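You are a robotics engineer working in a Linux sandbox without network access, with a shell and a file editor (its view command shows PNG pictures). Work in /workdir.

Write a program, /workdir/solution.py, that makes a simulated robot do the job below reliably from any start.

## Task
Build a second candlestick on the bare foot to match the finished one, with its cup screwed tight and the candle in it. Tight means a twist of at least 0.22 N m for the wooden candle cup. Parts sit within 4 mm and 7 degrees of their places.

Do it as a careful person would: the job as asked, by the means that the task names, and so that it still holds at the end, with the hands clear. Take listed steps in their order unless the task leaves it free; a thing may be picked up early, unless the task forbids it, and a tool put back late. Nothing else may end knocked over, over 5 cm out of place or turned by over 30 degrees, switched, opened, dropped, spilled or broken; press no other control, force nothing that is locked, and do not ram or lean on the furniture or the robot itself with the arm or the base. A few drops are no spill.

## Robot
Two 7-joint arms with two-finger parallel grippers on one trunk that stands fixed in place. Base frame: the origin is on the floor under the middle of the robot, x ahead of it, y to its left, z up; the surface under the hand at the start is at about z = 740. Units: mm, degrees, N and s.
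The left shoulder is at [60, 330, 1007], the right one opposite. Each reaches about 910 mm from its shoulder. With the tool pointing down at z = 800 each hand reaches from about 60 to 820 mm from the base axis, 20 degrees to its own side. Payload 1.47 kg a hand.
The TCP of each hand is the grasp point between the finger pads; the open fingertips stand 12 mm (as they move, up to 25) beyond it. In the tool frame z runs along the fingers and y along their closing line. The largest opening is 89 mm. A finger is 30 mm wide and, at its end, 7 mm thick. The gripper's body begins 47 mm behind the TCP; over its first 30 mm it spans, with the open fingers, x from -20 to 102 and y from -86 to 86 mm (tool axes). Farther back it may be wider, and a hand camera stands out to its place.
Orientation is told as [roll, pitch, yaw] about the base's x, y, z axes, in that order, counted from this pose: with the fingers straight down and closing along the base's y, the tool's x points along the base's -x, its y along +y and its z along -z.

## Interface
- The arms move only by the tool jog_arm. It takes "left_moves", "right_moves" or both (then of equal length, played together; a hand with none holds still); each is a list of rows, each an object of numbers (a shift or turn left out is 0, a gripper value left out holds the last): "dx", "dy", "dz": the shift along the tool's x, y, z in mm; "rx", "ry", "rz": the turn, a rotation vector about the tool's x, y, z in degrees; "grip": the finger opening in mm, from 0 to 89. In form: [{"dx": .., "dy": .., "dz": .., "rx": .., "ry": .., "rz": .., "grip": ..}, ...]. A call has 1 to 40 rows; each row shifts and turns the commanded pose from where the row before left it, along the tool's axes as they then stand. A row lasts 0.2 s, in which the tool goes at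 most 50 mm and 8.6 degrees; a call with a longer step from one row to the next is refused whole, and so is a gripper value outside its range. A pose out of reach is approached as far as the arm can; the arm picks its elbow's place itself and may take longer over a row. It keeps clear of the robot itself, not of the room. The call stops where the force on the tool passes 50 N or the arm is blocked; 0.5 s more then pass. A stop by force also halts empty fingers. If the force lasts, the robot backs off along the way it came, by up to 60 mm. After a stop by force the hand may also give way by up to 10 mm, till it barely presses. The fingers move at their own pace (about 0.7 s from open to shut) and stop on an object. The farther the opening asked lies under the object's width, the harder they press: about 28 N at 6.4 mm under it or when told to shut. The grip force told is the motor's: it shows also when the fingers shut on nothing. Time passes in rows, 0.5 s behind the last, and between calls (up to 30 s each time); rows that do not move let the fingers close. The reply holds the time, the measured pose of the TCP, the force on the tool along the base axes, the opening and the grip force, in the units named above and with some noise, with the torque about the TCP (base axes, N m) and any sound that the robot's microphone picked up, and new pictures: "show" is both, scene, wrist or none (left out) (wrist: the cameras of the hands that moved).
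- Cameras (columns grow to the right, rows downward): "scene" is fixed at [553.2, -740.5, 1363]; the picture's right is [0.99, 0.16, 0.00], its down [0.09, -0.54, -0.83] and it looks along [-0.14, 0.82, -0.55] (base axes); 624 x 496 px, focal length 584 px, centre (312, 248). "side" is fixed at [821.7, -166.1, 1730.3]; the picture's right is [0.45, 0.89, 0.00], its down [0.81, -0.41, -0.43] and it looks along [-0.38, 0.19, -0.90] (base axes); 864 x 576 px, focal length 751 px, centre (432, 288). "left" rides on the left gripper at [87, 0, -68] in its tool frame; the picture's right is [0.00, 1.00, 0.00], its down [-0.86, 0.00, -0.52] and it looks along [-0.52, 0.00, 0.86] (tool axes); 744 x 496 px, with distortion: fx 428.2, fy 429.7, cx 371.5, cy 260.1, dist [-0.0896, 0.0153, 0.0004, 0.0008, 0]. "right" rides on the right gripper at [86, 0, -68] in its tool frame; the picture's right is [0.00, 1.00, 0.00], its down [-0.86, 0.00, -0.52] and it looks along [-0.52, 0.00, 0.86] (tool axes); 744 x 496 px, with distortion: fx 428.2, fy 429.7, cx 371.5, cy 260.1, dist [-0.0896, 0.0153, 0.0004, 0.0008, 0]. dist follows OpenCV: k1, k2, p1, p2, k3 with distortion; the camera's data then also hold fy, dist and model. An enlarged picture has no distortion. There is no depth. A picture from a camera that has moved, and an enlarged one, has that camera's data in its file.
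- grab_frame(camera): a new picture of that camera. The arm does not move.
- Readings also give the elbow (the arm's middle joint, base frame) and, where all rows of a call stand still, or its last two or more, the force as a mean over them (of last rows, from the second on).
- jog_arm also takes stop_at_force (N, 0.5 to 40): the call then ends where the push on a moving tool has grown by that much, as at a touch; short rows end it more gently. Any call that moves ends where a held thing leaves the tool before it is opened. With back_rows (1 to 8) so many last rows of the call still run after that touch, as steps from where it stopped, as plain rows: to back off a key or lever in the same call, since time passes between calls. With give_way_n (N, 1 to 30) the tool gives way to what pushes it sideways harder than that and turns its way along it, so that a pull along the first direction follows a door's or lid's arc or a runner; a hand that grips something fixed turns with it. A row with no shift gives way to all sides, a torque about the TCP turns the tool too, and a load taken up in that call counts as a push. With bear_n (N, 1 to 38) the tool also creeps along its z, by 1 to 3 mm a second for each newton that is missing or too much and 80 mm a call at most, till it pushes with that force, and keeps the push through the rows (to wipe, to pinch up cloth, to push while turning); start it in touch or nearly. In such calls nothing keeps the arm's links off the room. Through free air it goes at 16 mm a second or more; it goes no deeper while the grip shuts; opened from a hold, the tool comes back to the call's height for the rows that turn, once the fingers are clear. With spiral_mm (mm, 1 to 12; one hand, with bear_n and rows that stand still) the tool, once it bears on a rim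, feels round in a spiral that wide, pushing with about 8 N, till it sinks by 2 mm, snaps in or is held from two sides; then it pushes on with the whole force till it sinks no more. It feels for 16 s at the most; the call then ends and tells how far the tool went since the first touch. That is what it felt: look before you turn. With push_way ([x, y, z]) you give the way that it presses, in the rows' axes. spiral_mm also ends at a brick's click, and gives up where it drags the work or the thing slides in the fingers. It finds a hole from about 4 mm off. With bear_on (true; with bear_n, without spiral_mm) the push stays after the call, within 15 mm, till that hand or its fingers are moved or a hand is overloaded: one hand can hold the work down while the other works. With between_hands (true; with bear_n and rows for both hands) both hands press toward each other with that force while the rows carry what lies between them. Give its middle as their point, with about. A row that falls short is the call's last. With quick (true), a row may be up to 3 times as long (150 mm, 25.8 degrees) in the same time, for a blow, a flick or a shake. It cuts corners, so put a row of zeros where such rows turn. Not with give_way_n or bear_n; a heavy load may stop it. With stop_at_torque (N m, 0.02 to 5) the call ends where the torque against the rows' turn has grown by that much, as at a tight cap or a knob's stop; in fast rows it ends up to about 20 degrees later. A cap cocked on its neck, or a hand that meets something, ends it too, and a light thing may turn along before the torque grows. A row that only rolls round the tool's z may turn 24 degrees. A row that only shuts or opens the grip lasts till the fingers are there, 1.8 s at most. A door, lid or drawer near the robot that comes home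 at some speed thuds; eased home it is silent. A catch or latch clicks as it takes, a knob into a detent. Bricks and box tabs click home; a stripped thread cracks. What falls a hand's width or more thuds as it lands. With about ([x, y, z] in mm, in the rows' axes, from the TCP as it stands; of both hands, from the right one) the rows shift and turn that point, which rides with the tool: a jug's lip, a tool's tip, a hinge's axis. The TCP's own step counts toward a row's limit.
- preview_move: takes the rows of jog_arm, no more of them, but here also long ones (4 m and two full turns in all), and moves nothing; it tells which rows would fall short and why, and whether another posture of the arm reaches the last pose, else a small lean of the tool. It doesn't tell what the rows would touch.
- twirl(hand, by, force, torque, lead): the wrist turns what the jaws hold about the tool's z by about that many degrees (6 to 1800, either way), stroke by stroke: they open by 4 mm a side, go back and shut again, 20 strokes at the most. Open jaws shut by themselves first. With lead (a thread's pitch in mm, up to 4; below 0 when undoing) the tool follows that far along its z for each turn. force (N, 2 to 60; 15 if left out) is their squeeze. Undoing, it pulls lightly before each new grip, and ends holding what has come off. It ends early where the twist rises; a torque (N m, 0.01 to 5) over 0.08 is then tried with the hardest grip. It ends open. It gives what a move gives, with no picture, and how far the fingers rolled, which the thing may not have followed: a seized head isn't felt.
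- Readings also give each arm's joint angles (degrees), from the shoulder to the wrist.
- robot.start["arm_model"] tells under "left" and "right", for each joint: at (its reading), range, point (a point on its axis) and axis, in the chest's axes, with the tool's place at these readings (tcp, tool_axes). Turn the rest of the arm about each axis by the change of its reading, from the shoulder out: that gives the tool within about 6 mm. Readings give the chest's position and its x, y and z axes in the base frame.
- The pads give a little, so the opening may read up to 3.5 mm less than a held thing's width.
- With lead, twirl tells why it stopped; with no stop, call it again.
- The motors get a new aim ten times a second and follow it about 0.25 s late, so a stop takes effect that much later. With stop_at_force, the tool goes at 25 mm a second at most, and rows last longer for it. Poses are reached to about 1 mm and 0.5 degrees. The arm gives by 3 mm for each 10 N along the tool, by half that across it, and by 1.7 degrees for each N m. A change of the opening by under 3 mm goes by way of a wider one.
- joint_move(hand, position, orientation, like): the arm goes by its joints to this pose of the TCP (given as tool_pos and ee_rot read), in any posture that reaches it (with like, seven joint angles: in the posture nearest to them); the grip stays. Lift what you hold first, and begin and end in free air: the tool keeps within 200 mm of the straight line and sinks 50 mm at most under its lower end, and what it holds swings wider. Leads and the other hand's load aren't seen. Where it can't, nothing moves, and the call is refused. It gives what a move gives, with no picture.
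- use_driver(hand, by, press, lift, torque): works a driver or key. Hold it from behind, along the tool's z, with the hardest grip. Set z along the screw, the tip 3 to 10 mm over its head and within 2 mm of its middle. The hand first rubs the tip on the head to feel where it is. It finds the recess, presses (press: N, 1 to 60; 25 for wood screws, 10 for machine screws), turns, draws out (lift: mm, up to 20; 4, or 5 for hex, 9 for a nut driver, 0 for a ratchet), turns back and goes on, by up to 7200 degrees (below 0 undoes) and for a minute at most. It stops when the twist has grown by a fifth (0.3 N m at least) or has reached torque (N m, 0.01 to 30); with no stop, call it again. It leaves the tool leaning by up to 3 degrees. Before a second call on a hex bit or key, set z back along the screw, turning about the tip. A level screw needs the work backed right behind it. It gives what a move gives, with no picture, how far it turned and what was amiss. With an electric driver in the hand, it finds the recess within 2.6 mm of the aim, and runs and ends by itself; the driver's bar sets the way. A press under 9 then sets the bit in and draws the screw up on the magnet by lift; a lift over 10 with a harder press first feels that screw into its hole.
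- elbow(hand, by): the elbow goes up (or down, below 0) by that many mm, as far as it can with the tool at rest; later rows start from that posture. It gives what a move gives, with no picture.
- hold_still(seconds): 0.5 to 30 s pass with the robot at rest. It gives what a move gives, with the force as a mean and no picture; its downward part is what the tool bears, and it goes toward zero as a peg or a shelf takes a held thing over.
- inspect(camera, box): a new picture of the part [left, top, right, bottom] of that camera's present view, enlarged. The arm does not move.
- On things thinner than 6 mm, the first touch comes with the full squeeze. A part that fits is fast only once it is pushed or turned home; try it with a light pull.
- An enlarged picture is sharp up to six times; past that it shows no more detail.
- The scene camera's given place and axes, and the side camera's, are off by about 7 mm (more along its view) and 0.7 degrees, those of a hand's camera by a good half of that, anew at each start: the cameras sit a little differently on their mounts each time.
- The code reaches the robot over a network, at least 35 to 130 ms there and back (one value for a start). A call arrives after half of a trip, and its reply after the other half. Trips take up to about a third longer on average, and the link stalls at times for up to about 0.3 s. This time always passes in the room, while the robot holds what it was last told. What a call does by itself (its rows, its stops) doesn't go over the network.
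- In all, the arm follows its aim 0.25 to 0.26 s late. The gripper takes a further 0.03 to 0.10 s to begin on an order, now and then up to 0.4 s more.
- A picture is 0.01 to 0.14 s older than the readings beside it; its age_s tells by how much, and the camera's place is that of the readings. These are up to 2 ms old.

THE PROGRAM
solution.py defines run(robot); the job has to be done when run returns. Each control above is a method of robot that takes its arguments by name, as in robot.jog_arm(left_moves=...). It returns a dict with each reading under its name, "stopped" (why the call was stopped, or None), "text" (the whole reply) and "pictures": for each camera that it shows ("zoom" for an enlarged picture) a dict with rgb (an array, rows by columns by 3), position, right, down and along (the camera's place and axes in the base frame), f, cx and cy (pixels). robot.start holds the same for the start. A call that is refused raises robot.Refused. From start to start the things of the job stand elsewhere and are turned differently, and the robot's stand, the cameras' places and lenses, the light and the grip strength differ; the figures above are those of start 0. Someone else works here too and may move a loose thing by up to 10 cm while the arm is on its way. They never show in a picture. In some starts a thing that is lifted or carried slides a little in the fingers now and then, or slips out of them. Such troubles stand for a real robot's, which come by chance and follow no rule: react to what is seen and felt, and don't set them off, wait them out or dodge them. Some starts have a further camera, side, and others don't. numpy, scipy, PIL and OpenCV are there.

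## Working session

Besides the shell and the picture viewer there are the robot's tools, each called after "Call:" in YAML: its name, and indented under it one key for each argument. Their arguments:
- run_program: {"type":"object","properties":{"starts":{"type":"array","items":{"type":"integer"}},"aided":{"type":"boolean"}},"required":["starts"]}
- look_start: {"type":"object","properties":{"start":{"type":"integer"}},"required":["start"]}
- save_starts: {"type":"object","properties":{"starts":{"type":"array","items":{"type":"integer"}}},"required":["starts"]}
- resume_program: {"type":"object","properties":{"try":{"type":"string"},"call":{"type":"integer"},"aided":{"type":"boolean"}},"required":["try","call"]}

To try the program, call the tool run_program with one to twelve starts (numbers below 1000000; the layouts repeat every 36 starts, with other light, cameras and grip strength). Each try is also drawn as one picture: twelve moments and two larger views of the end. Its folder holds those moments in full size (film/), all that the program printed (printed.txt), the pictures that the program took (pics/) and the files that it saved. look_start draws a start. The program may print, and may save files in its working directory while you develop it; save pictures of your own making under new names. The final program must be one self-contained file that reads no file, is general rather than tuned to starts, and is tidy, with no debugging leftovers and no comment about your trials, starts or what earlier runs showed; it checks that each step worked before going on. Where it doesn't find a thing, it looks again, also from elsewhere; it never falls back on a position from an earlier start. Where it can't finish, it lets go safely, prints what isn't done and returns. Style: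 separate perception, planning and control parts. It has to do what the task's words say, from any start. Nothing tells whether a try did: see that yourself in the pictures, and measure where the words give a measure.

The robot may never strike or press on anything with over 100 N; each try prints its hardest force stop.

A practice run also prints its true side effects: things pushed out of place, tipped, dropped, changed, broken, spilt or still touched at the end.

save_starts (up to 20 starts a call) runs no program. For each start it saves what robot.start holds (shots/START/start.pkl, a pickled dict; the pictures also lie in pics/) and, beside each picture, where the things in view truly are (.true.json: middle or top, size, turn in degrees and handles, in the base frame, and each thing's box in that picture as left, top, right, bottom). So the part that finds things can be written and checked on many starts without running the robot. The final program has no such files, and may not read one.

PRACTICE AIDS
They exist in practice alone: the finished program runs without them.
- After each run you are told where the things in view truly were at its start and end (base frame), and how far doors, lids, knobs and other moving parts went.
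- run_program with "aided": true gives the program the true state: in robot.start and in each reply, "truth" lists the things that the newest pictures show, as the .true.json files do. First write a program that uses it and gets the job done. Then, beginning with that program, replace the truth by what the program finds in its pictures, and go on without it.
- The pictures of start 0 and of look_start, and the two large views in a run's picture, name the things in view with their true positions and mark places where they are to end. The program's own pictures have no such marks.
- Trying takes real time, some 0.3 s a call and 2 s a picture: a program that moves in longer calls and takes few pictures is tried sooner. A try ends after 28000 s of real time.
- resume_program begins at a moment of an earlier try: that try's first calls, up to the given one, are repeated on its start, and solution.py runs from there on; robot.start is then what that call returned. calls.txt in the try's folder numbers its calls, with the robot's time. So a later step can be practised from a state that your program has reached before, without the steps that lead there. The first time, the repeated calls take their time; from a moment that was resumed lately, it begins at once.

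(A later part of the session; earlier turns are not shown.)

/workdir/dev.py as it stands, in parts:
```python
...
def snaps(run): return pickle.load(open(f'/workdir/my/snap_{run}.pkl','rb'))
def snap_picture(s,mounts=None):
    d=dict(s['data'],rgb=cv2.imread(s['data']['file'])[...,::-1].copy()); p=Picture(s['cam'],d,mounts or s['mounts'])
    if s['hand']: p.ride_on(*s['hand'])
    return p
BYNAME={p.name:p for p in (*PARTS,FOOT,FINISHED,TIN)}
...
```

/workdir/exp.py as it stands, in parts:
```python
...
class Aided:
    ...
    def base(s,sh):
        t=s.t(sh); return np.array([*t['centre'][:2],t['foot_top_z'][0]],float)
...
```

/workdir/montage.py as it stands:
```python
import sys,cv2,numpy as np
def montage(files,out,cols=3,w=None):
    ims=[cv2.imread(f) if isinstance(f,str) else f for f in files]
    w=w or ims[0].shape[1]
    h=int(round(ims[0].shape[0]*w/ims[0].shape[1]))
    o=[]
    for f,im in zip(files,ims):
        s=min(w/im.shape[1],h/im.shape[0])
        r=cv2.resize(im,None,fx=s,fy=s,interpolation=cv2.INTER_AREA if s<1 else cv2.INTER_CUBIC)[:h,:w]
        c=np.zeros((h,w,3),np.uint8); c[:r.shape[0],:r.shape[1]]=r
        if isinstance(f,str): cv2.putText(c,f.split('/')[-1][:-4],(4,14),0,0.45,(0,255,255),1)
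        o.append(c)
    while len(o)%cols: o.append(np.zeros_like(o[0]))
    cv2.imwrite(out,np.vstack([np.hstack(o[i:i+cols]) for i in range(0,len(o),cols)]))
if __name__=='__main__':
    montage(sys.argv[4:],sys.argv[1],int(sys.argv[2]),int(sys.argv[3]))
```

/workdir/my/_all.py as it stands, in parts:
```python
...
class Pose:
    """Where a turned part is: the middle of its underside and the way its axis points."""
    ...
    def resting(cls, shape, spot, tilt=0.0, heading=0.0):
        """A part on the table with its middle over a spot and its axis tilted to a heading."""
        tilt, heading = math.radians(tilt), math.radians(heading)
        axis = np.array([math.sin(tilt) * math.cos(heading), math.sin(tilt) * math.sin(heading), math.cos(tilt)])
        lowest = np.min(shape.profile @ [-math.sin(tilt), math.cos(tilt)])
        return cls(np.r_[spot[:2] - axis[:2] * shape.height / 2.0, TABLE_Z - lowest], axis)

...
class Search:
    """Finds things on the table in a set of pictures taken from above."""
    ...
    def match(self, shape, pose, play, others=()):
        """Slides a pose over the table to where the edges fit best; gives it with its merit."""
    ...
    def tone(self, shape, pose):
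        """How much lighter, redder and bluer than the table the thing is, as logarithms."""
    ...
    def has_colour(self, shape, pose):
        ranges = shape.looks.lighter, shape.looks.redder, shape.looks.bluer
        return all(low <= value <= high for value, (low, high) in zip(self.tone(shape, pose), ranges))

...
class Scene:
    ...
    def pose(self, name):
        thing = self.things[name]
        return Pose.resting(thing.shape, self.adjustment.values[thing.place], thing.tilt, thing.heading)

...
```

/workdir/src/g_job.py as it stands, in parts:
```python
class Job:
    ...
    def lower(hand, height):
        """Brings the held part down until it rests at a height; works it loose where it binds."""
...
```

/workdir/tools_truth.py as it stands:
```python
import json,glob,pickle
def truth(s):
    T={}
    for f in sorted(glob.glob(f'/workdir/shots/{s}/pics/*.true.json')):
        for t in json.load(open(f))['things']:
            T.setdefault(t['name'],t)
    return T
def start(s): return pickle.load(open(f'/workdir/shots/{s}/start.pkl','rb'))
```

Call:
run_program:
  starts: [38,40,42,43,44,45,46,47,48,49,50,51]
  aided: true

```text
start 38: the program ran to its end; ended at 606 s after 397 calls; force stops 0; side effects: none; picture: runs/022_start38/film.png
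truly, at the start (base frame, mm): candlestick foot middle [669.0, 156.0, 840.0], turned 40.0 degrees; boxwood ring middle [862.0, 243.0, 748.0], turned 18.0 degrees; turned bell middle [605.0, -56.0, 750.0], turned 56.0 degrees; long twist middle [695.0, 318.0, 771.0], turned -113.0 degrees; wooden bead middle [688.0, -81.0, 753.0], turned -72.0 degrees; short twist middle [823.0, 82.0, 759.0], turned -135.0 degrees; wooden collar middle [686.0, 415.0, 746.0], turned 125.0 degrees; small pillar candle middle [825.0, -74.0, 777.0], turned -25.0 degrees; wooden candle cup middle [618.0, -197.0, 756.0], turned -170.0 degrees
truly, at the end (base frame, mm): candlestick foot middle [673.0, 160.0, 840.0], turned 36.0 degrees; boxwood ring middle [672.0, 160.0, 762.0], turned -7.0 degrees; turned bell middle [673.0, 160.0, 780.0], turned 71.0 degrees; long twist middle [673.0, 160.0, 821.0], turned -127.0 degrees; wooden bead middle [673.0, 159.0, 865.0], turned -46.0 degrees; short twist middle [672.0, 159.0, 897.0], turned -119.0 degrees; wooden collar middle [673.0, 160.0, 922.0], turned 92.0 degrees; small pillar candle middle [673.0, 159.0, 984.0], turned -4.0 degrees; wooden candle cup middle [673.0, 160.0, 944.0], turned -148.0 degrees
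END t 605.6 calls 397 cpu 72 left []

start 40: the program ran to its end; ended at 688 s after 432 calls; force stops 0; side effects: none; picture: runs/022_start40/film.png
truly, at the start (base frame, mm): candlestick foot middle [671.0, 6.0, 840.0], turned -3.0 degrees; boxwood ring middle [763.0, 251.0, 748.0], turned 15.0 degrees; turned bell middle [550.0, 197.0, 750.0], turned -70.0 degrees; long twist middle [485.0, 314.0, 771.0], turned 75.0 degrees; wooden bead middle [453.0, 424.0, 753.0], turned 92.0 degrees; short twist middle [467.0, 200.0, 759.0], turned 82.0 degrees; wooden collar middle [420.0, 129.0, 746.0], turned -77.0 degrees; small pillar candle middle [559.0, -141.0, 777.0], turned 15.0 degrees; wooden candle cup middle [447.0, -1.0, 756.0], turned 71.0 degrees; finished candlestick middle [848.0, 0.0, 881.0], turned -90.0 degrees
truly, at the end (base frame, mm): candlestick foot middle [659.0, 42.0, 840.0], turned -25.0 degrees; boxwood ring middle [662.0, 40.0, 762.0], turned -27.0 degrees; turned bell middle [659.0, 41.0, 780.0], turned -102.0 degrees; long twist middle [659.0, 42.0, 821.0], turned 13.0 degrees; wooden bead middle [659.0, 42.0, 865.0], turned 49.0 degrees; short twist middle [659.0, 42.0, 897.0], turned 142.0 degrees; wooden collar middle [659.0, 42.0, 922.0], turned -114.0 degrees; small pillar candle middle [659.0, 41.0, 984.0], turned 35.0 degrees; wooden candle cup middle [659.0, 42.0, 944.0], turned 106.0 degrees
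Setback: the right hand met something.
END t 688.3 calls 432 cpu 98 left []

start 42: the program ran to its end; ended at 258 s after 164 calls; force stops 0; side effects: none; picture: runs/022_start42/film.png
truly, at the start (base frame, mm): candlestick foot middle [547.0, -3.0, 840.0], turned 174.0 degrees; boxwood ring middle [539.0, 218.0, 748.0], turned 58.0 degrees; turned bell middle [430.0, 14.0, 750.0], turned -121.0 degrees; long twist middle [690.0, 47.0, 771.0], turned 173.0 degrees; wooden bead middle [731.0, 341.0, 753.0], turned -24.0 degrees; short twist middle [644.0, -138.0, 759.0], turned -69.0 degrees; wooden collar middle [808.0, 76.0, 746.0], turned 165.0 degrees; small pillar candle middle [528.0, -236.0, 777.0], turned 164.0 degrees; wooden candle cup middle [467.0, -149.0, 756.0], turned 1.0 degrees
truly, at the end (base frame, mm): candlestick foot middle [547.0, -3.0, 840.0], turned 174.0 degrees; boxwood ring middle [539.0, 218.0, 748.0], turned 58.0 degrees; turned bell middle [430.0, 14.0, 750.0], turned -121.0 degrees; long twist middle [690.0, 47.0, 771.0], turned 173.0 degrees; wooden bead middle [731.0, 341.0, 753.0], turned -24.0 degrees; short twist middle [644.0, -138.0, 759.0], turned -69.0 degrees; wooden collar middle [808.0, 76.0, 746.0], turned 165.0 degrees; small pillar candle middle [528.0, -236.0, 777.0], turned 164.0 degrees; wooden candle cup middle [467.0, -149.0, 756.0], turned 1.0 degrees
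Stopped, because could not find the bead and the candle. Not done: put the ring on, put the bell on, put the long twist on, put the bead on, put the short twist on, put the collar on, put the cup on, put the candle on, screw the cup tight.
END t 257.6 calls 164 cpu 76 left ['put the ring on', 'put the bell on', 'put the long twist on', 'put the bead on', 'put the short twist on', 'put the collar on', 'put the cup on', 'put the candle on', 'screw the cup tight']

start 43: the program ran to its end; ended at 624 s after 401 calls; force stops 0; side effects: none; picture: runs/022_start43/film.png
truly, at the start (base frame, mm): candlestick foot middle [558.0, -84.0, 840.0], turned 89.0 degrees; boxwood ring middle [746.0, 77.0, 748.0], turned 114.0 degrees; turned bell middle [610.0, -345.0, 750.0], turned -106.0 degrees; long twist middle [652.0, 219.0, 771.0], turned 174.0 degrees; wooden bead middle [425.0, 3.0, 753.0], turned 149.0 degrees; short twist middle [646.0, -226.0, 759.0], turned -131.0 degrees; wooden collar middle [559.0, 51.0, 746.0], turned -49.0 degrees; small pillar candle middle [446.0, -313.0, 777.0], turned -160.0 degrees; wooden candle cup middle [767.0, -316.0, 756.0], turned 143.0 degrees
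truly, at the end (base frame, mm): candlestick foot middle [559.0, -85.0, 840.0], turned 83.0 degrees; boxwood ring middle [562.0, -87.0, 762.0], turned 83.0 degrees; turned bell middle [560.0, -86.0, 780.0], turned -72.0 degrees; long twist middle [559.0, -86.0, 821.0], turned 128.0 degrees; wooden bead middle [559.0, -86.0, 865.0], turned 122.0 degrees; short twist middle [559.0, -85.0, 897.0], turned -118.0 degrees; wooden collar middle [559.0, -85.0, 922.0], turned -75.0 degrees; small pillar candle middle [560.0, -85.0, 984.0], turned -149.0 degrees; wooden candle cup middle [559.0, -85.0, 944.0], turned -166.0 degrees
END t 623.6 calls 401 cpu 79 left []

start 44: the program ran to its end; ended at 618 s after 401 calls; force stops 0; side effects: none; picture: runs/022_start44/film.png
truly, at the start (base frame, mm): candlestick foot middle [654.0, -34.0, 840.0], turned 107.0 degrees; boxwood ring middle [501.0, 82.0, 748.0], turned -172.0 degrees; turned bell middle [583.0, -317.0, 750.0], turned -140.0 degrees; long twist middle [707.0, 128.0, 771.0], turned -134.0 degrees; wooden bead middle [733.0, -171.0, 753.0], turned 163.0 degrees; short twist middle [456.0, -88.0, 759.0], turned 82.0 degrees; wooden collar middle [607.0, 135.0, 746.0], turned -117.0 degrees; small pillar candle middle [750.0, -283.0, 777.0], turned -174.0 degrees; wooden candle cup middle [522.0, -176.0, 756.0], turned -116.0 degrees
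truly, at the end (base frame, mm): candlestick foot middle [659.0, -30.0, 840.0], turned 99.0 degrees; boxwood ring middle [660.0, -27.0, 762.0], turned 170.0 degrees; turned bell middle [659.0, -30.0, 780.0], turned -147.0 degrees; long twist middle [659.0, -30.0, 821.0], turned -151.0 degrees; wooden bead middle [659.0, -30.0, 865.0], turned 153.0 degrees; short twist middle [659.0, -30.0, 897.0], turned 85.0 degrees; wooden collar middle [659.0, -30.0, 922.0], turned -145.0 degrees; small pillar candle middle [659.0, -29.0, 984.0], turned -154.0 degrees; wooden candle cup middle [659.0, -30.0, 944.0], turned -67.0 degrees
END t 617.4 calls 401 cpu 74 left []

start 45: the program ran to its end; ended at 550 s after 364 calls; force stops 0; side effects: none; picture: runs/022_start45/film.png
truly, at the start (base frame, mm): candlestick foot middle [613.0, -12.0, 840.0], turned 21.0 degrees; boxwood ring middle [832.0, 1.0, 748.0], turned 34.0 degrees; turned bell middle [405.0, 2.0, 750.0], turned -172.0 degrees; long twist middle [861.0, 117.0, 771.0], turned -81.0 degrees; wooden bead middle [670.0, 265.0, 753.0], turned 73.0 degrees; short twist middle [511.0, 88.0, 759.0], turned 66.0 degrees; wooden collar middle [675.0, 140.0, 746.0], turned -126.0 degrees; small pillar candle middle [406.0, -165.0, 777.0], turned -60.0 degrees; wooden candle cup middle [635.0, -248.0, 756.0], turned -46.0 degrees; finished candlestick middle [776.0, -210.0, 881.0], turned -135.0 degrees; wood stain tin middle [656.0, -430.0, 799.0], turned -115.0 degrees
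truly, at the end (base frame, mm): candlestick foot middle [613.0, -13.0, 840.0], turned 20.0 degrees; boxwood ring middle [612.0, -10.0, 762.0], turned 63.0 degrees; turned bell middle [613.0, -13.0, 780.0], turned -173.0 degrees; long twist middle [613.0, -13.0, 821.0], turned -131.0 degrees; wooden bead middle [613.0, -13.0, 865.0], turned 42.0 degrees; short twist middle [613.0, -13.0, 897.0], turned 55.0 degrees; wooden collar middle [613.0, -13.0, 922.0], turned -148.0 degrees; small pillar candle middle [613.0, -12.0, 984.0], turned -30.0 degrees; wooden candle cup middle [613.0, -13.0, 944.0], turned -31.0 degrees; wood stain tin middle [656.0, -430.0, 799.0], turned -115.0 degrees
END t 550.1 calls 364 cpu 77 left []

start 46: the program ran to its end; ended at 1625 s after 1131 calls; force stops 0; side effects: none; picture: runs/022_start46/film.png
truly, at the start (base frame, mm): candlestick foot middle [494.0, 98.0, 840.0], turned 91.0 degrees; boxwood ring middle [510.0, -46.0, 748.0], turned 8.0 degrees; turned bell middle [683.0, -5.0, 750.0], turned 140.0 degrees; long twist middle [401.0, 265.0, 771.0], turned 119.0 degrees; wooden bead middle [561.0, 263.0, 753.0], turned -106.0 degrees; short twist middle [622.0, 117.0, 759.0], turned 167.0 degrees; wooden collar middle [592.0, 347.0, 746.0], turned -66.0 degrees; small pillar candle middle [675.0, -219.0, 777.0], turned 42.0 degrees; wooden candle cup middle [644.0, -103.0, 756.0], turned -7.0 degrees
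truly, at the end (base frame, mm): candlestick foot middle [497.0, 90.0, 840.0], turned 71.0 degrees; boxwood ring middle [499.0, 89.0, 762.0], turned 0.0 degrees; turned bell middle [497.0, 91.0, 780.0], turned 131.0 degrees; long twist middle [498.0, 90.0, 821.0], turned 89.0 degrees; wooden bead middle [497.0, 91.0, 865.0], turned -146.0 degrees; short twist middle [497.0, 90.0, 897.0], turned 147.0 degrees; wooden collar middle [497.0, 90.0, 922.0], turned -127.0 degrees; small pillar candle middle [497.0, 90.0, 984.0], turned 76.0 degrees; wooden candle cup middle [497.0, 90.0, 944.0], turned -31.0 degrees
Setback: the candlestick is not seen where it was built.
Setback: the candlestick is not seen where it was built.
Setback: the candlestick is not seen where it was built.
Setback: the candlestick is not seen where it was built.
Setback: the candlestick is not seen where it was built.
Setback: the candlestick is not seen where it was built.
Setback: the candlestick is not seen where it was built.
Setback: the candlestick is not seen where it was built.
Setback: the candlestick is not seen where it was built.
Setback: the candlestick is not seen where it was built.
Setback: the candlestick is not seen where it was built.
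Setback: the candlestick is not seen where it was built.
Setback: the candlestick is not seen where it was built.
Setback: the candlestick is not seen where it was built.
Setback: the candlestick is not seen where it was built.
Stopped, because too many attempts failed. Not done: the last check.
END t 1624.5 calls 1131 cpu 215 left []

start 47: the program ran to its end; ended at 409 s after 255 calls; force stops 0; side effects: none; picture: runs/022_start47/film.png
truly, at the start (base frame, mm): candlestick foot middle [624.0, 29.0, 840.0], turned 120.0 degrees; boxwood ring middle [673.0, 244.0, 748.0], turned -39.0 degrees; turned bell middle [549.0, -229.0, 750.0], turned 101.0 degrees; long twist middle [435.0, 84.0, 771.0], turned -81.0 degrees; wooden bead middle [456.0, 195.0, 753.0], turned -88.0 degrees; short twist middle [478.0, -5.0, 759.0], turned 129.0 degrees; wooden collar middle [760.0, 373.0, 746.0], turned -54.0 degrees; small pillar candle middle [472.0, -102.0, 777.0], turned -111.0 degrees; wooden candle cup middle [639.0, -214.0, 756.0], turned 7.0 degrees
truly, at the end (base frame, mm): candlestick foot middle [624.0, 29.0, 840.0], turned 120.0 degrees; boxwood ring middle [625.0, 30.0, 762.0], turned -60.0 degrees; turned bell middle [453.0, -221.0, 750.0], turned 97.0 degrees; long twist middle [435.0, 84.0, 771.0], turned -81.0 degrees; wooden bead middle [456.0, 195.0, 753.0], turned -88.0 degrees; short twist middle [478.0, -5.0, 759.0], turned 129.0 degrees; wooden collar middle [760.0, 373.0, 746.0], turned -54.0 degrees; small pillar candle middle [472.0, -102.0, 777.0], turned -111.0 degrees; wooden candle cup middle [639.0, -214.0, 756.0], turned 7.0 degrees
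Setback: the bell is not where it was.
Stopped, because could not find the bead. Not done: put the long twist on, put the bead on, put the short twist on, put the collar on, put the cup on, put the candle on, screw the cup tight.
END t 408.7 calls 255 cpu 126 left ['put the long twist on', 'put the bead on', 'put the short twist on', 'put the collar on', 'put the cup on', 'put the candle on', 'screw the cup tight']

start 48: the program ran to its end; ended at 682 s after 447 calls; force stops 0; side effects: none; picture: runs/022_start48/film.png
truly, at the start (base frame, mm): candlestick foot middle [699.0, -74.0, 840.0], turned -85.0 degrees; boxwood ring middle [833.0, 217.0, 748.0], turned -53.0 degrees; turned bell middle [599.0, -204.0, 750.0], turned 127.0 degrees; long twist middle [578.0, 53.0, 771.0], turned 60.0 degrees; wooden bead middle [715.0, 238.0, 753.0], turned 5.0 degrees; short twist middle [803.0, -7.0, 759.0], turned -92.0 degrees; wooden collar middle [680.0, 47.0, 746.0], turned -131.0 degrees; small pillar candle middle [770.0, -199.0, 777.0], turned 108.0 degrees; wooden candle cup middle [758.0, -297.0, 756.0], turned 122.0 degrees
truly, at the end (base frame, mm): candlestick foot middle [677.0, -83.0, 840.0], turned -85.0 degrees; boxwood ring middle [676.0, -81.0, 762.0], turned -80.0 degrees; turned bell middle [678.0, -83.0, 780.0], turned 131.0 degrees; long twist middle [677.0, -84.0, 821.0], turned 51.0 degrees; wooden bead middle [677.0, -83.0, 865.0], turned -6.0 degrees; short twist middle [678.0, -83.0, 897.0], turned -112.0 degrees; wooden collar middle [677.0, -83.0, 922.0], turned -149.0 degrees; small pillar candle middle [677.0, -83.0, 984.0], turned 118.0 degrees; wooden candle cup middle [677.0, -83.0, 944.0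], turned 64.0 degrees
Setback: the bead slipped out of the left hand.
END t 682.0 calls 447 cpu 90 left []

start 49: the program ran to its end; ended at 664 s after 415 calls; force stops 0; side effects: none; picture: runs/022_start49/film.png
truly, at the start (base frame, mm): candlestick foot middle [621.0, -32.0, 840.0], turned -96.0 degrees; boxwood ring middle [849.0, 17.0, 748.0], turned 156.0 degrees; turned bell middle [505.0, -40.0, 750.0], turned -88.0 degrees; long twist middle [625.0, 178.0, 771.0], turned 28.0 degrees; wooden bead middle [579.0, 270.0, 753.0], turned 21.0 degrees; short twist middle [535.0, 100.0, 759.0], turned 48.0 degrees; wooden collar middle [722.0, 218.0, 746.0], turned 142.0 degrees; small pillar candle middle [643.0, -386.0, 777.0], turned -11.0 degrees; wooden candle cup middle [716.0, -202.0, 756.0], turned 158.0 degrees
truly, at the end (base frame, mm): candlestick foot middle [622.0, -34.0, 840.0], turned -105.0 degrees; boxwood ring middle [621.0, -33.0, 762.0], turned 108.0 degrees; turned bell middle [621.0, -35.0, 780.0], turned -97.0 degrees; long twist middle [622.0, -35.0, 821.0], turned -9.0 degrees; wooden bead middle [621.0, -35.0, 865.0], turned -28.0 degrees; short twist middle [622.0, -34.0, 897.0], turned 30.0 degrees; wooden collar middle [622.0, -35.0, 922.0], turned 103.0 degrees; small pillar candle middle [622.0, -35.0, 984.0], turned 28.0 degrees; wooden candle cup middle [622.0, -34.0, 944.0], turned 158.0 degrees
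END t 664.2 calls 415 cpu 89 left []

start 50: the program ran to its end; ended at 762 s after 484 calls; force stops 0; side effects: none; picture: runs/022_start50/film.png
truly, at the start (base frame, mm): candlestick foot middle [441.0, 41.0, 840.0], turned -95.0 degrees; boxwood ring middle [679.0, 183.0, 748.0], turned -170.0 degrees; turned bell middle [431.0, -95.0, 750.0], turned -138.0 degrees; long twist middle [443.0, 238.0, 771.0], turned 147.0 degrees; wooden bead middle [616.0, 335.0, 753.0], turned 145.0 degrees; short twist middle [624.0, -13.0, 759.0], turned -21.0 degrees; wooden collar middle [552.0, 94.0, 746.0], turned -103.0 degrees; small pillar candle middle [721.0, -41.0, 777.0], turned -103.0 degrees; wooden candle cup middle [574.0, -247.0, 756.0], turned -141.0 degrees
truly, at the end (base frame, mm): candlestick foot middle [439.0, 50.0, 840.0], turned -100.0 degrees; boxwood ring middle [439.0, 50.0, 762.0], turned 147.0 degrees; turned bell middle [439.0, 51.0, 780.0], turned -117.0 degrees; long twist middle [439.0, 50.0, 821.0], turned 123.0 degrees; wooden bead middle [439.0, 50.0, 865.0], turned 91.0 degrees; short twist middle [439.0, 50.0, 897.0], turned -34.0 degrees; wooden collar middle [439.0, 50.0, 922.0], turned -103.0 degrees; small pillar candle middle [439.0, 49.0, 984.0], turned -63.0 degrees; wooden candle cup middle [439.0, 50.0, 944.0], turned -168.0 degrees
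Setback: the ring slipped out of the left hand.
Setback: the bell is not on its seat.
END t 762.3 calls 484 cpu 129 left []

start 51: the program ran to its end; ended at 702 s after 468 calls; force stops 0; side effects: none; picture: runs/022_start51/film.png
truly, at the start (base frame, mm): candlestick foot middle [607.0, -45.0, 840.0], turned -20.0 degrees; boxwood ring middle [781.0, 38.0, 748.0], turned -178.0 degrees; turned bell middle [454.0, -140.0, 750.0], turned 118.0 degrees; long twist middle [784.0, 181.0, 771.0], turned 30.0 degrees; wooden bead middle [648.0, 207.0, 753.0], turned 0.0 degrees; short twist middle [693.0, -173.0, 759.0], turned -85.0 degrees; wooden collar middle [506.0, 186.0, 746.0], turned -101.0 degrees; small pillar candle middle [668.0, -271.0, 777.0], turned -54.0 degrees; wooden candle cup middle [550.0, -220.0, 756.0], turned 115.0 degrees
truly, at the end (base frame, mm): candlestick foot middle [607.0, -43.0, 840.0], turned -21.0 degrees; boxwood ring middle [604.0, -41.0, 762.0], turned 153.0 degrees; turned bell middle [607.0, -43.0, 780.0], turned 136.0 degrees; long twist middle [606.0, -44.0, 821.0], turned 16.0 degrees; wooden bead middle [607.0, -43.0, 865.0], turned -21.0 degrees; short twist middle [607.0, -43.0, 897.0], turned -77.0 degrees; wooden collar middle [607.0, -43.0, 922.0], turned -133.0 degrees; small pillar candle middle [607.0, -43.0, 984.0], turned -34.0 degrees; wooden candle cup middle [607.0, -43.0, 944.0], turned 148.0 degrees
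Setback: the long twist is not where it was.
END t 702.2 calls 468 cpu 116 left []
```

```bash
cd /workdir
ls runs/022_start42/pics | head -20; python montage.py my/m.png 3 620 $(ls runs/022_start42/pics/*.png | grep -v /000_ | head -12)
```

```text
000_left.json
000_left.png
000_right.json
000_right.png
000_scene.json
000_scene.png
000_side.json
000_side.png
015_scene.json
015_scene.png
016_side.json
016_side.png
021_left.json
021_left.png
026_left.json
026_left.png
031_left.json
031_left.png
036_left.json
036_left.png
```

View /workdir/my/m.png

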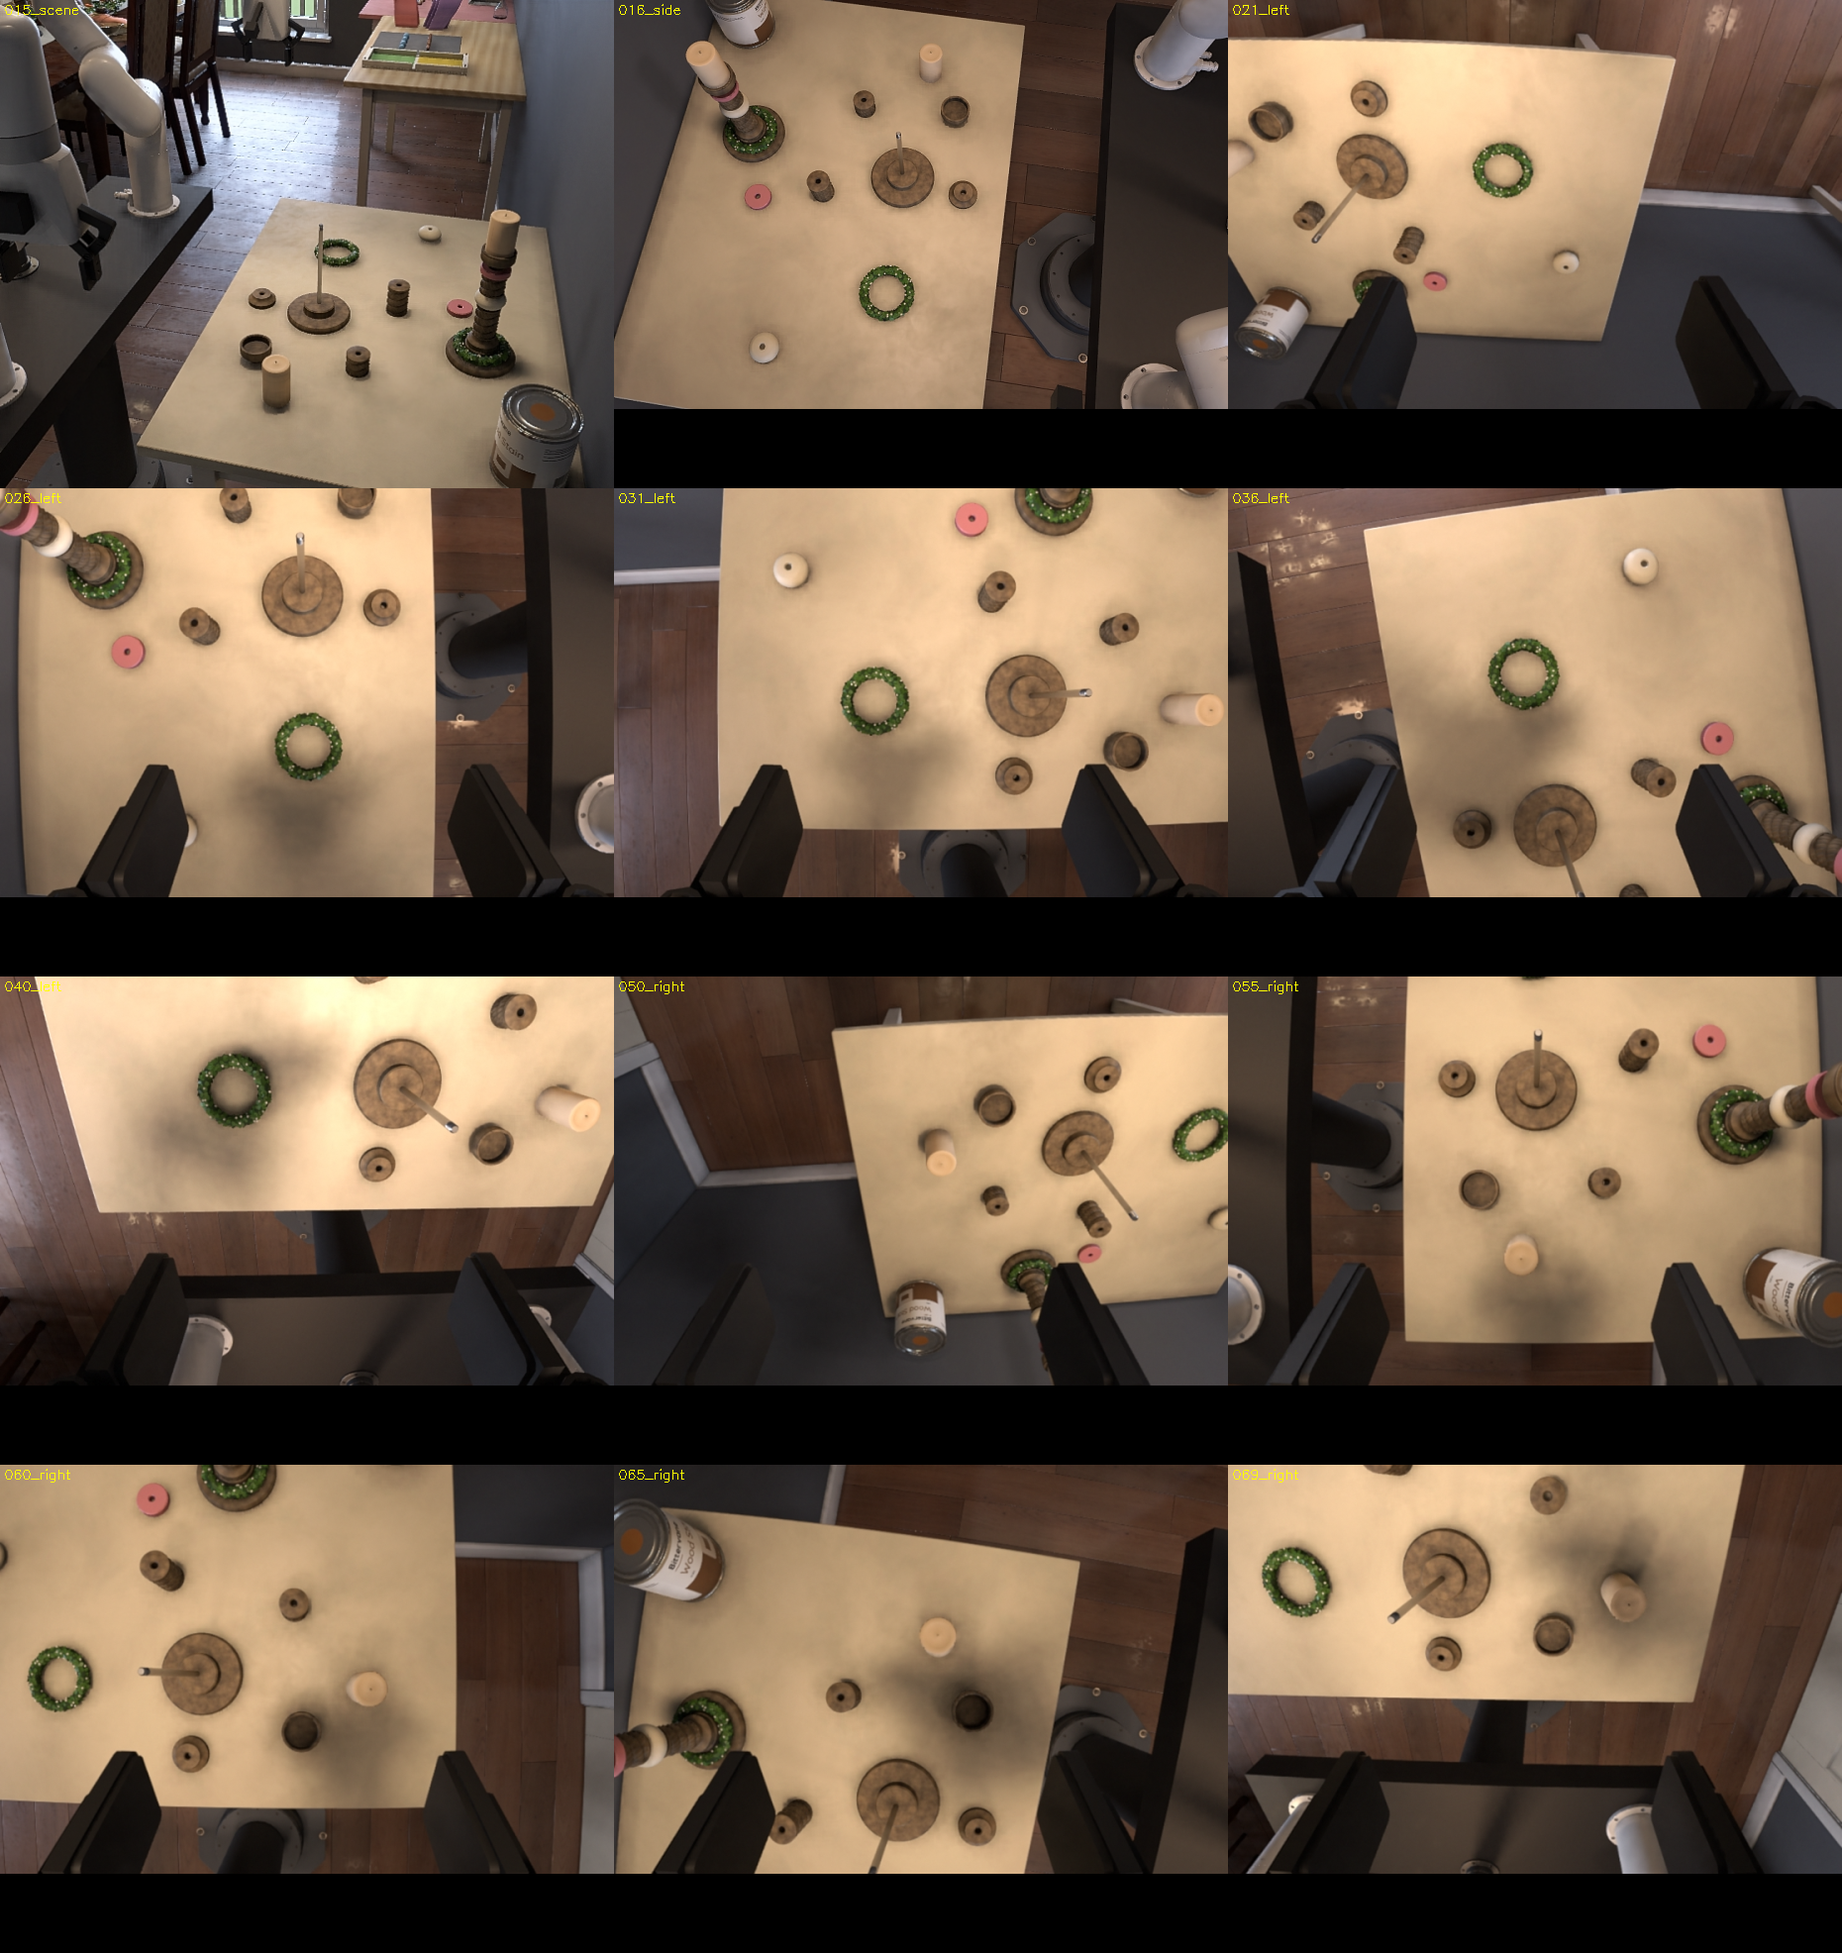

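```bash
cd /workdir && time OMP_NUM_THREADS=1 timeout 570 python replay.py 022_start42 022_start47 022_start46 022_start50 022_start51 022_start48 2>&1 | tail; cat t_search.py
```

```text
022_start42 0 3
022_start47 8 4
022_start50 64 3
022_start46 77 15
022_start51 64 3
022_start48 68 2
from dev import *
from multiprocessing import Pool
def work(run):
    data,T=survey_data(run); S=Scene(('left','right','scene','side')); P=pictures(data,S.adjustment.mounts); t0=time.time(); S.survey(P,RING,None); t1=time.time()
    E=[S.pose(NM[n].name).base[:2]-t['centre'][:2] for n,t in T.items() if n in NM and NM[n].name in S.things and NM[n] is not TIN]
    print(run,round(t1-t0),S.missing(None),'tin' in S.things,np.abs(E).max(),end=' | ')
    S.survey(P,RING,None)
    E=[S.pose(NM[n].name).base[:2]-t['centre'][:2] for n,t in T.items() if n in NM and NM[n].name in S.things and NM[n] is not TIN]
    print(round(time.time()-t1),S.missing(None),S.built,[n for n,t in S.things.items() if t.tilt],np.abs(E).max(),flush=True)
if __name__=='__main__':
    R=Pool(2).map(work,sys.argv[1:] or RUNS)
real	6m59.043s
user	13m9.581s
sys	0m8.965s
```

```bash
cd /workdir && cat > t_why.py <<'E'
from dev import *
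run=sys.argv[1]; k=int(sys.argv[2])
_,sv=snaps(run); s=sv[k]; T=s['truth']
mounts=sv[min(k+1,len(sv)-1)]['mounts']
P=[snap_picture(q,mounts) for q in s['pics']]
S=Search(P,True)
cv2.imwrite('my/odd.png',cv2.resize((S.oddness*255).astype('u1')[::-1,::-1],None,fx=2,fy=2))
for n,t in T.items():
    sh=BYNAME[n]; pose=Pose.resting(sh,np.array(t['centre']))
    p,m=S.match(sh,pose,2.5)
    near=np.linalg.norm(S.grid-t['centre'][:2],axis=2)<sh.radius
    print(f'{n:12s}',t['centre'],t.get('tilt'),'merit %.2f'%m,p.base[:2]-pose.base[:2],'tone',S.tone(sh,p),S.has_colour(sh,p),'odd %.2f'%S.oddness[near].mean())
print(S.table.min(0),S.table.max(0))
E
OMP_NUM_THREADS=1 python t_why.py 022_start42 0; cp my/odd.png my/odd1.png; OMP_NUM_THREADS=1 python t_why.py 022_start47 1; python montage.py my/m.png 2 880 my/odd1.png my/odd.png; grep -n "SURVEYED\|SETBACK" runs/022_start47/trace.txt | cut -c1-300
```

```text
foot         [547.0, -3.0, 840.0] 0 merit 0.84 [0. 0.] tone [-0.62  0.1  -0.08] True odd 1.00
ring         [539.0, 218.0, 748.0] 0 merit 0.84 [ 1.25 -1.25] tone [-1.02 -0.32 -0.4 ] True odd 0.88
bell         [430.0, 14.0, 750.0] 0 merit 0.88 [0. 0.] tone [-0.67  0.1  -0.1 ] True odd 1.00
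long twist   [690.0, 47.0, 771.0] 0 merit 0.89 [ 1.25 -1.25] tone [-0.71  0.1  -0.1 ] True odd 1.00
bead         [731.0, 341.0, 753.0] 0 merit 0.80 [1.25 1.25] tone [-0.09 -0.01  0.01] True odd 0.76
short twist  [644.0, -138.0, 759.0] 0 merit 0.89 [0. 0.] tone [-0.67  0.09 -0.09] True odd 1.00
collar       [808.0, 76.0, 746.0] 0 merit 0.89 [1.25 0.  ] tone [-0.3   0.37  0.18] True odd 1.00
candle       [528.0, -236.0, 777.0] 0 merit 0.80 [0.   1.25] tone [-0.12  0.06 -0.05] True odd 0.70
cup          [467.0, -149.0, 756.0] 0 merit 0.88 [1.25 1.25] tone [-1.15  0.1  -0.1 ] True odd 1.00
finished candlestick [848.0, -50.0, 881.0] 0 merit 0.78 [1.25 0.  ] tone [-1.19  0.01 -0.18] True odd 1.00
[ 345. -378.] [993. 456.]
foot         [624.0, 29.0, 840.0] 0 merit 0.90 [-1.25  0.  ] tone [-0.98 -0.28 -0.36] False odd 1.00
ring         [625.0, 30.0, 762.0] 0 merit 0.65 [1.25 0.  ] tone [-1.09 -0.28 -0.41] True odd 1.00
bell         [453.0, -221.0, 750.0] 0 merit 0.84 [-1.25  0.  ] tone [-0.91  0.09 -0.1 ] True odd 1.00
long twist   [435.0, 84.0, 771.0] 0 merit 0.87 [-1.25  0.  ] tone [-0.7  0.1 -0.1] True odd 1.00
bead         [456.0, 195.0, 753.0] 0 merit 0.76 [-2.5   1.25] tone [-0.05 -0.01  0.01] True odd 0.67
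short twist  [478.0, -5.0, 759.0] 0 merit 0.90 [-1.25  0.  ] tone [-0.62  0.1  -0.1 ] True odd 1.00
collar       [760.0, 373.0, 746.0] 0 merit 0.79 [-1.25  0.  ] tone [-0.42  0.37  0.2 ] True odd 1.00
candle       [472.0, -102.0, 777.0] 0 merit 0.68 [0. 0.] tone [-0.    0.05 -0.05] True odd 0.83
cup          [639.0, -214.0, 756.0] 0 merit 0.89 [-1.25  1.25] tone [-1.15  0.09 -0.07] True odd 1.00
finished candlestick [848.0, 0.0, 881.0] 0 merit 0.78 [0. 0.] tone [-1.25 -0.1  -0.23] True odd 1.00
tin          [918.0, -240.0, 799.0] 0 merit 0.68 [0. 0.] tone [-0.9  -0.06  0.15] True odd 0.65
[ 345. -327.] [990. 507.]
52:  60   69.0 SURVEYED [] foot[-0.9  0.4] finish[847.5   0.4] tin[ 906.8 -238.5] ring[-1.   0.6] cup[-1.1  0.4] short [-1.3 -0.1] long t[-1.3 -0.1] bell[-0.6  0.2] collar[-0.9 -0.6] bead[-1.1  0.6] candle[-0.3  0.4]
99:  96  156.7 SETBACK the bell is not where it was
```

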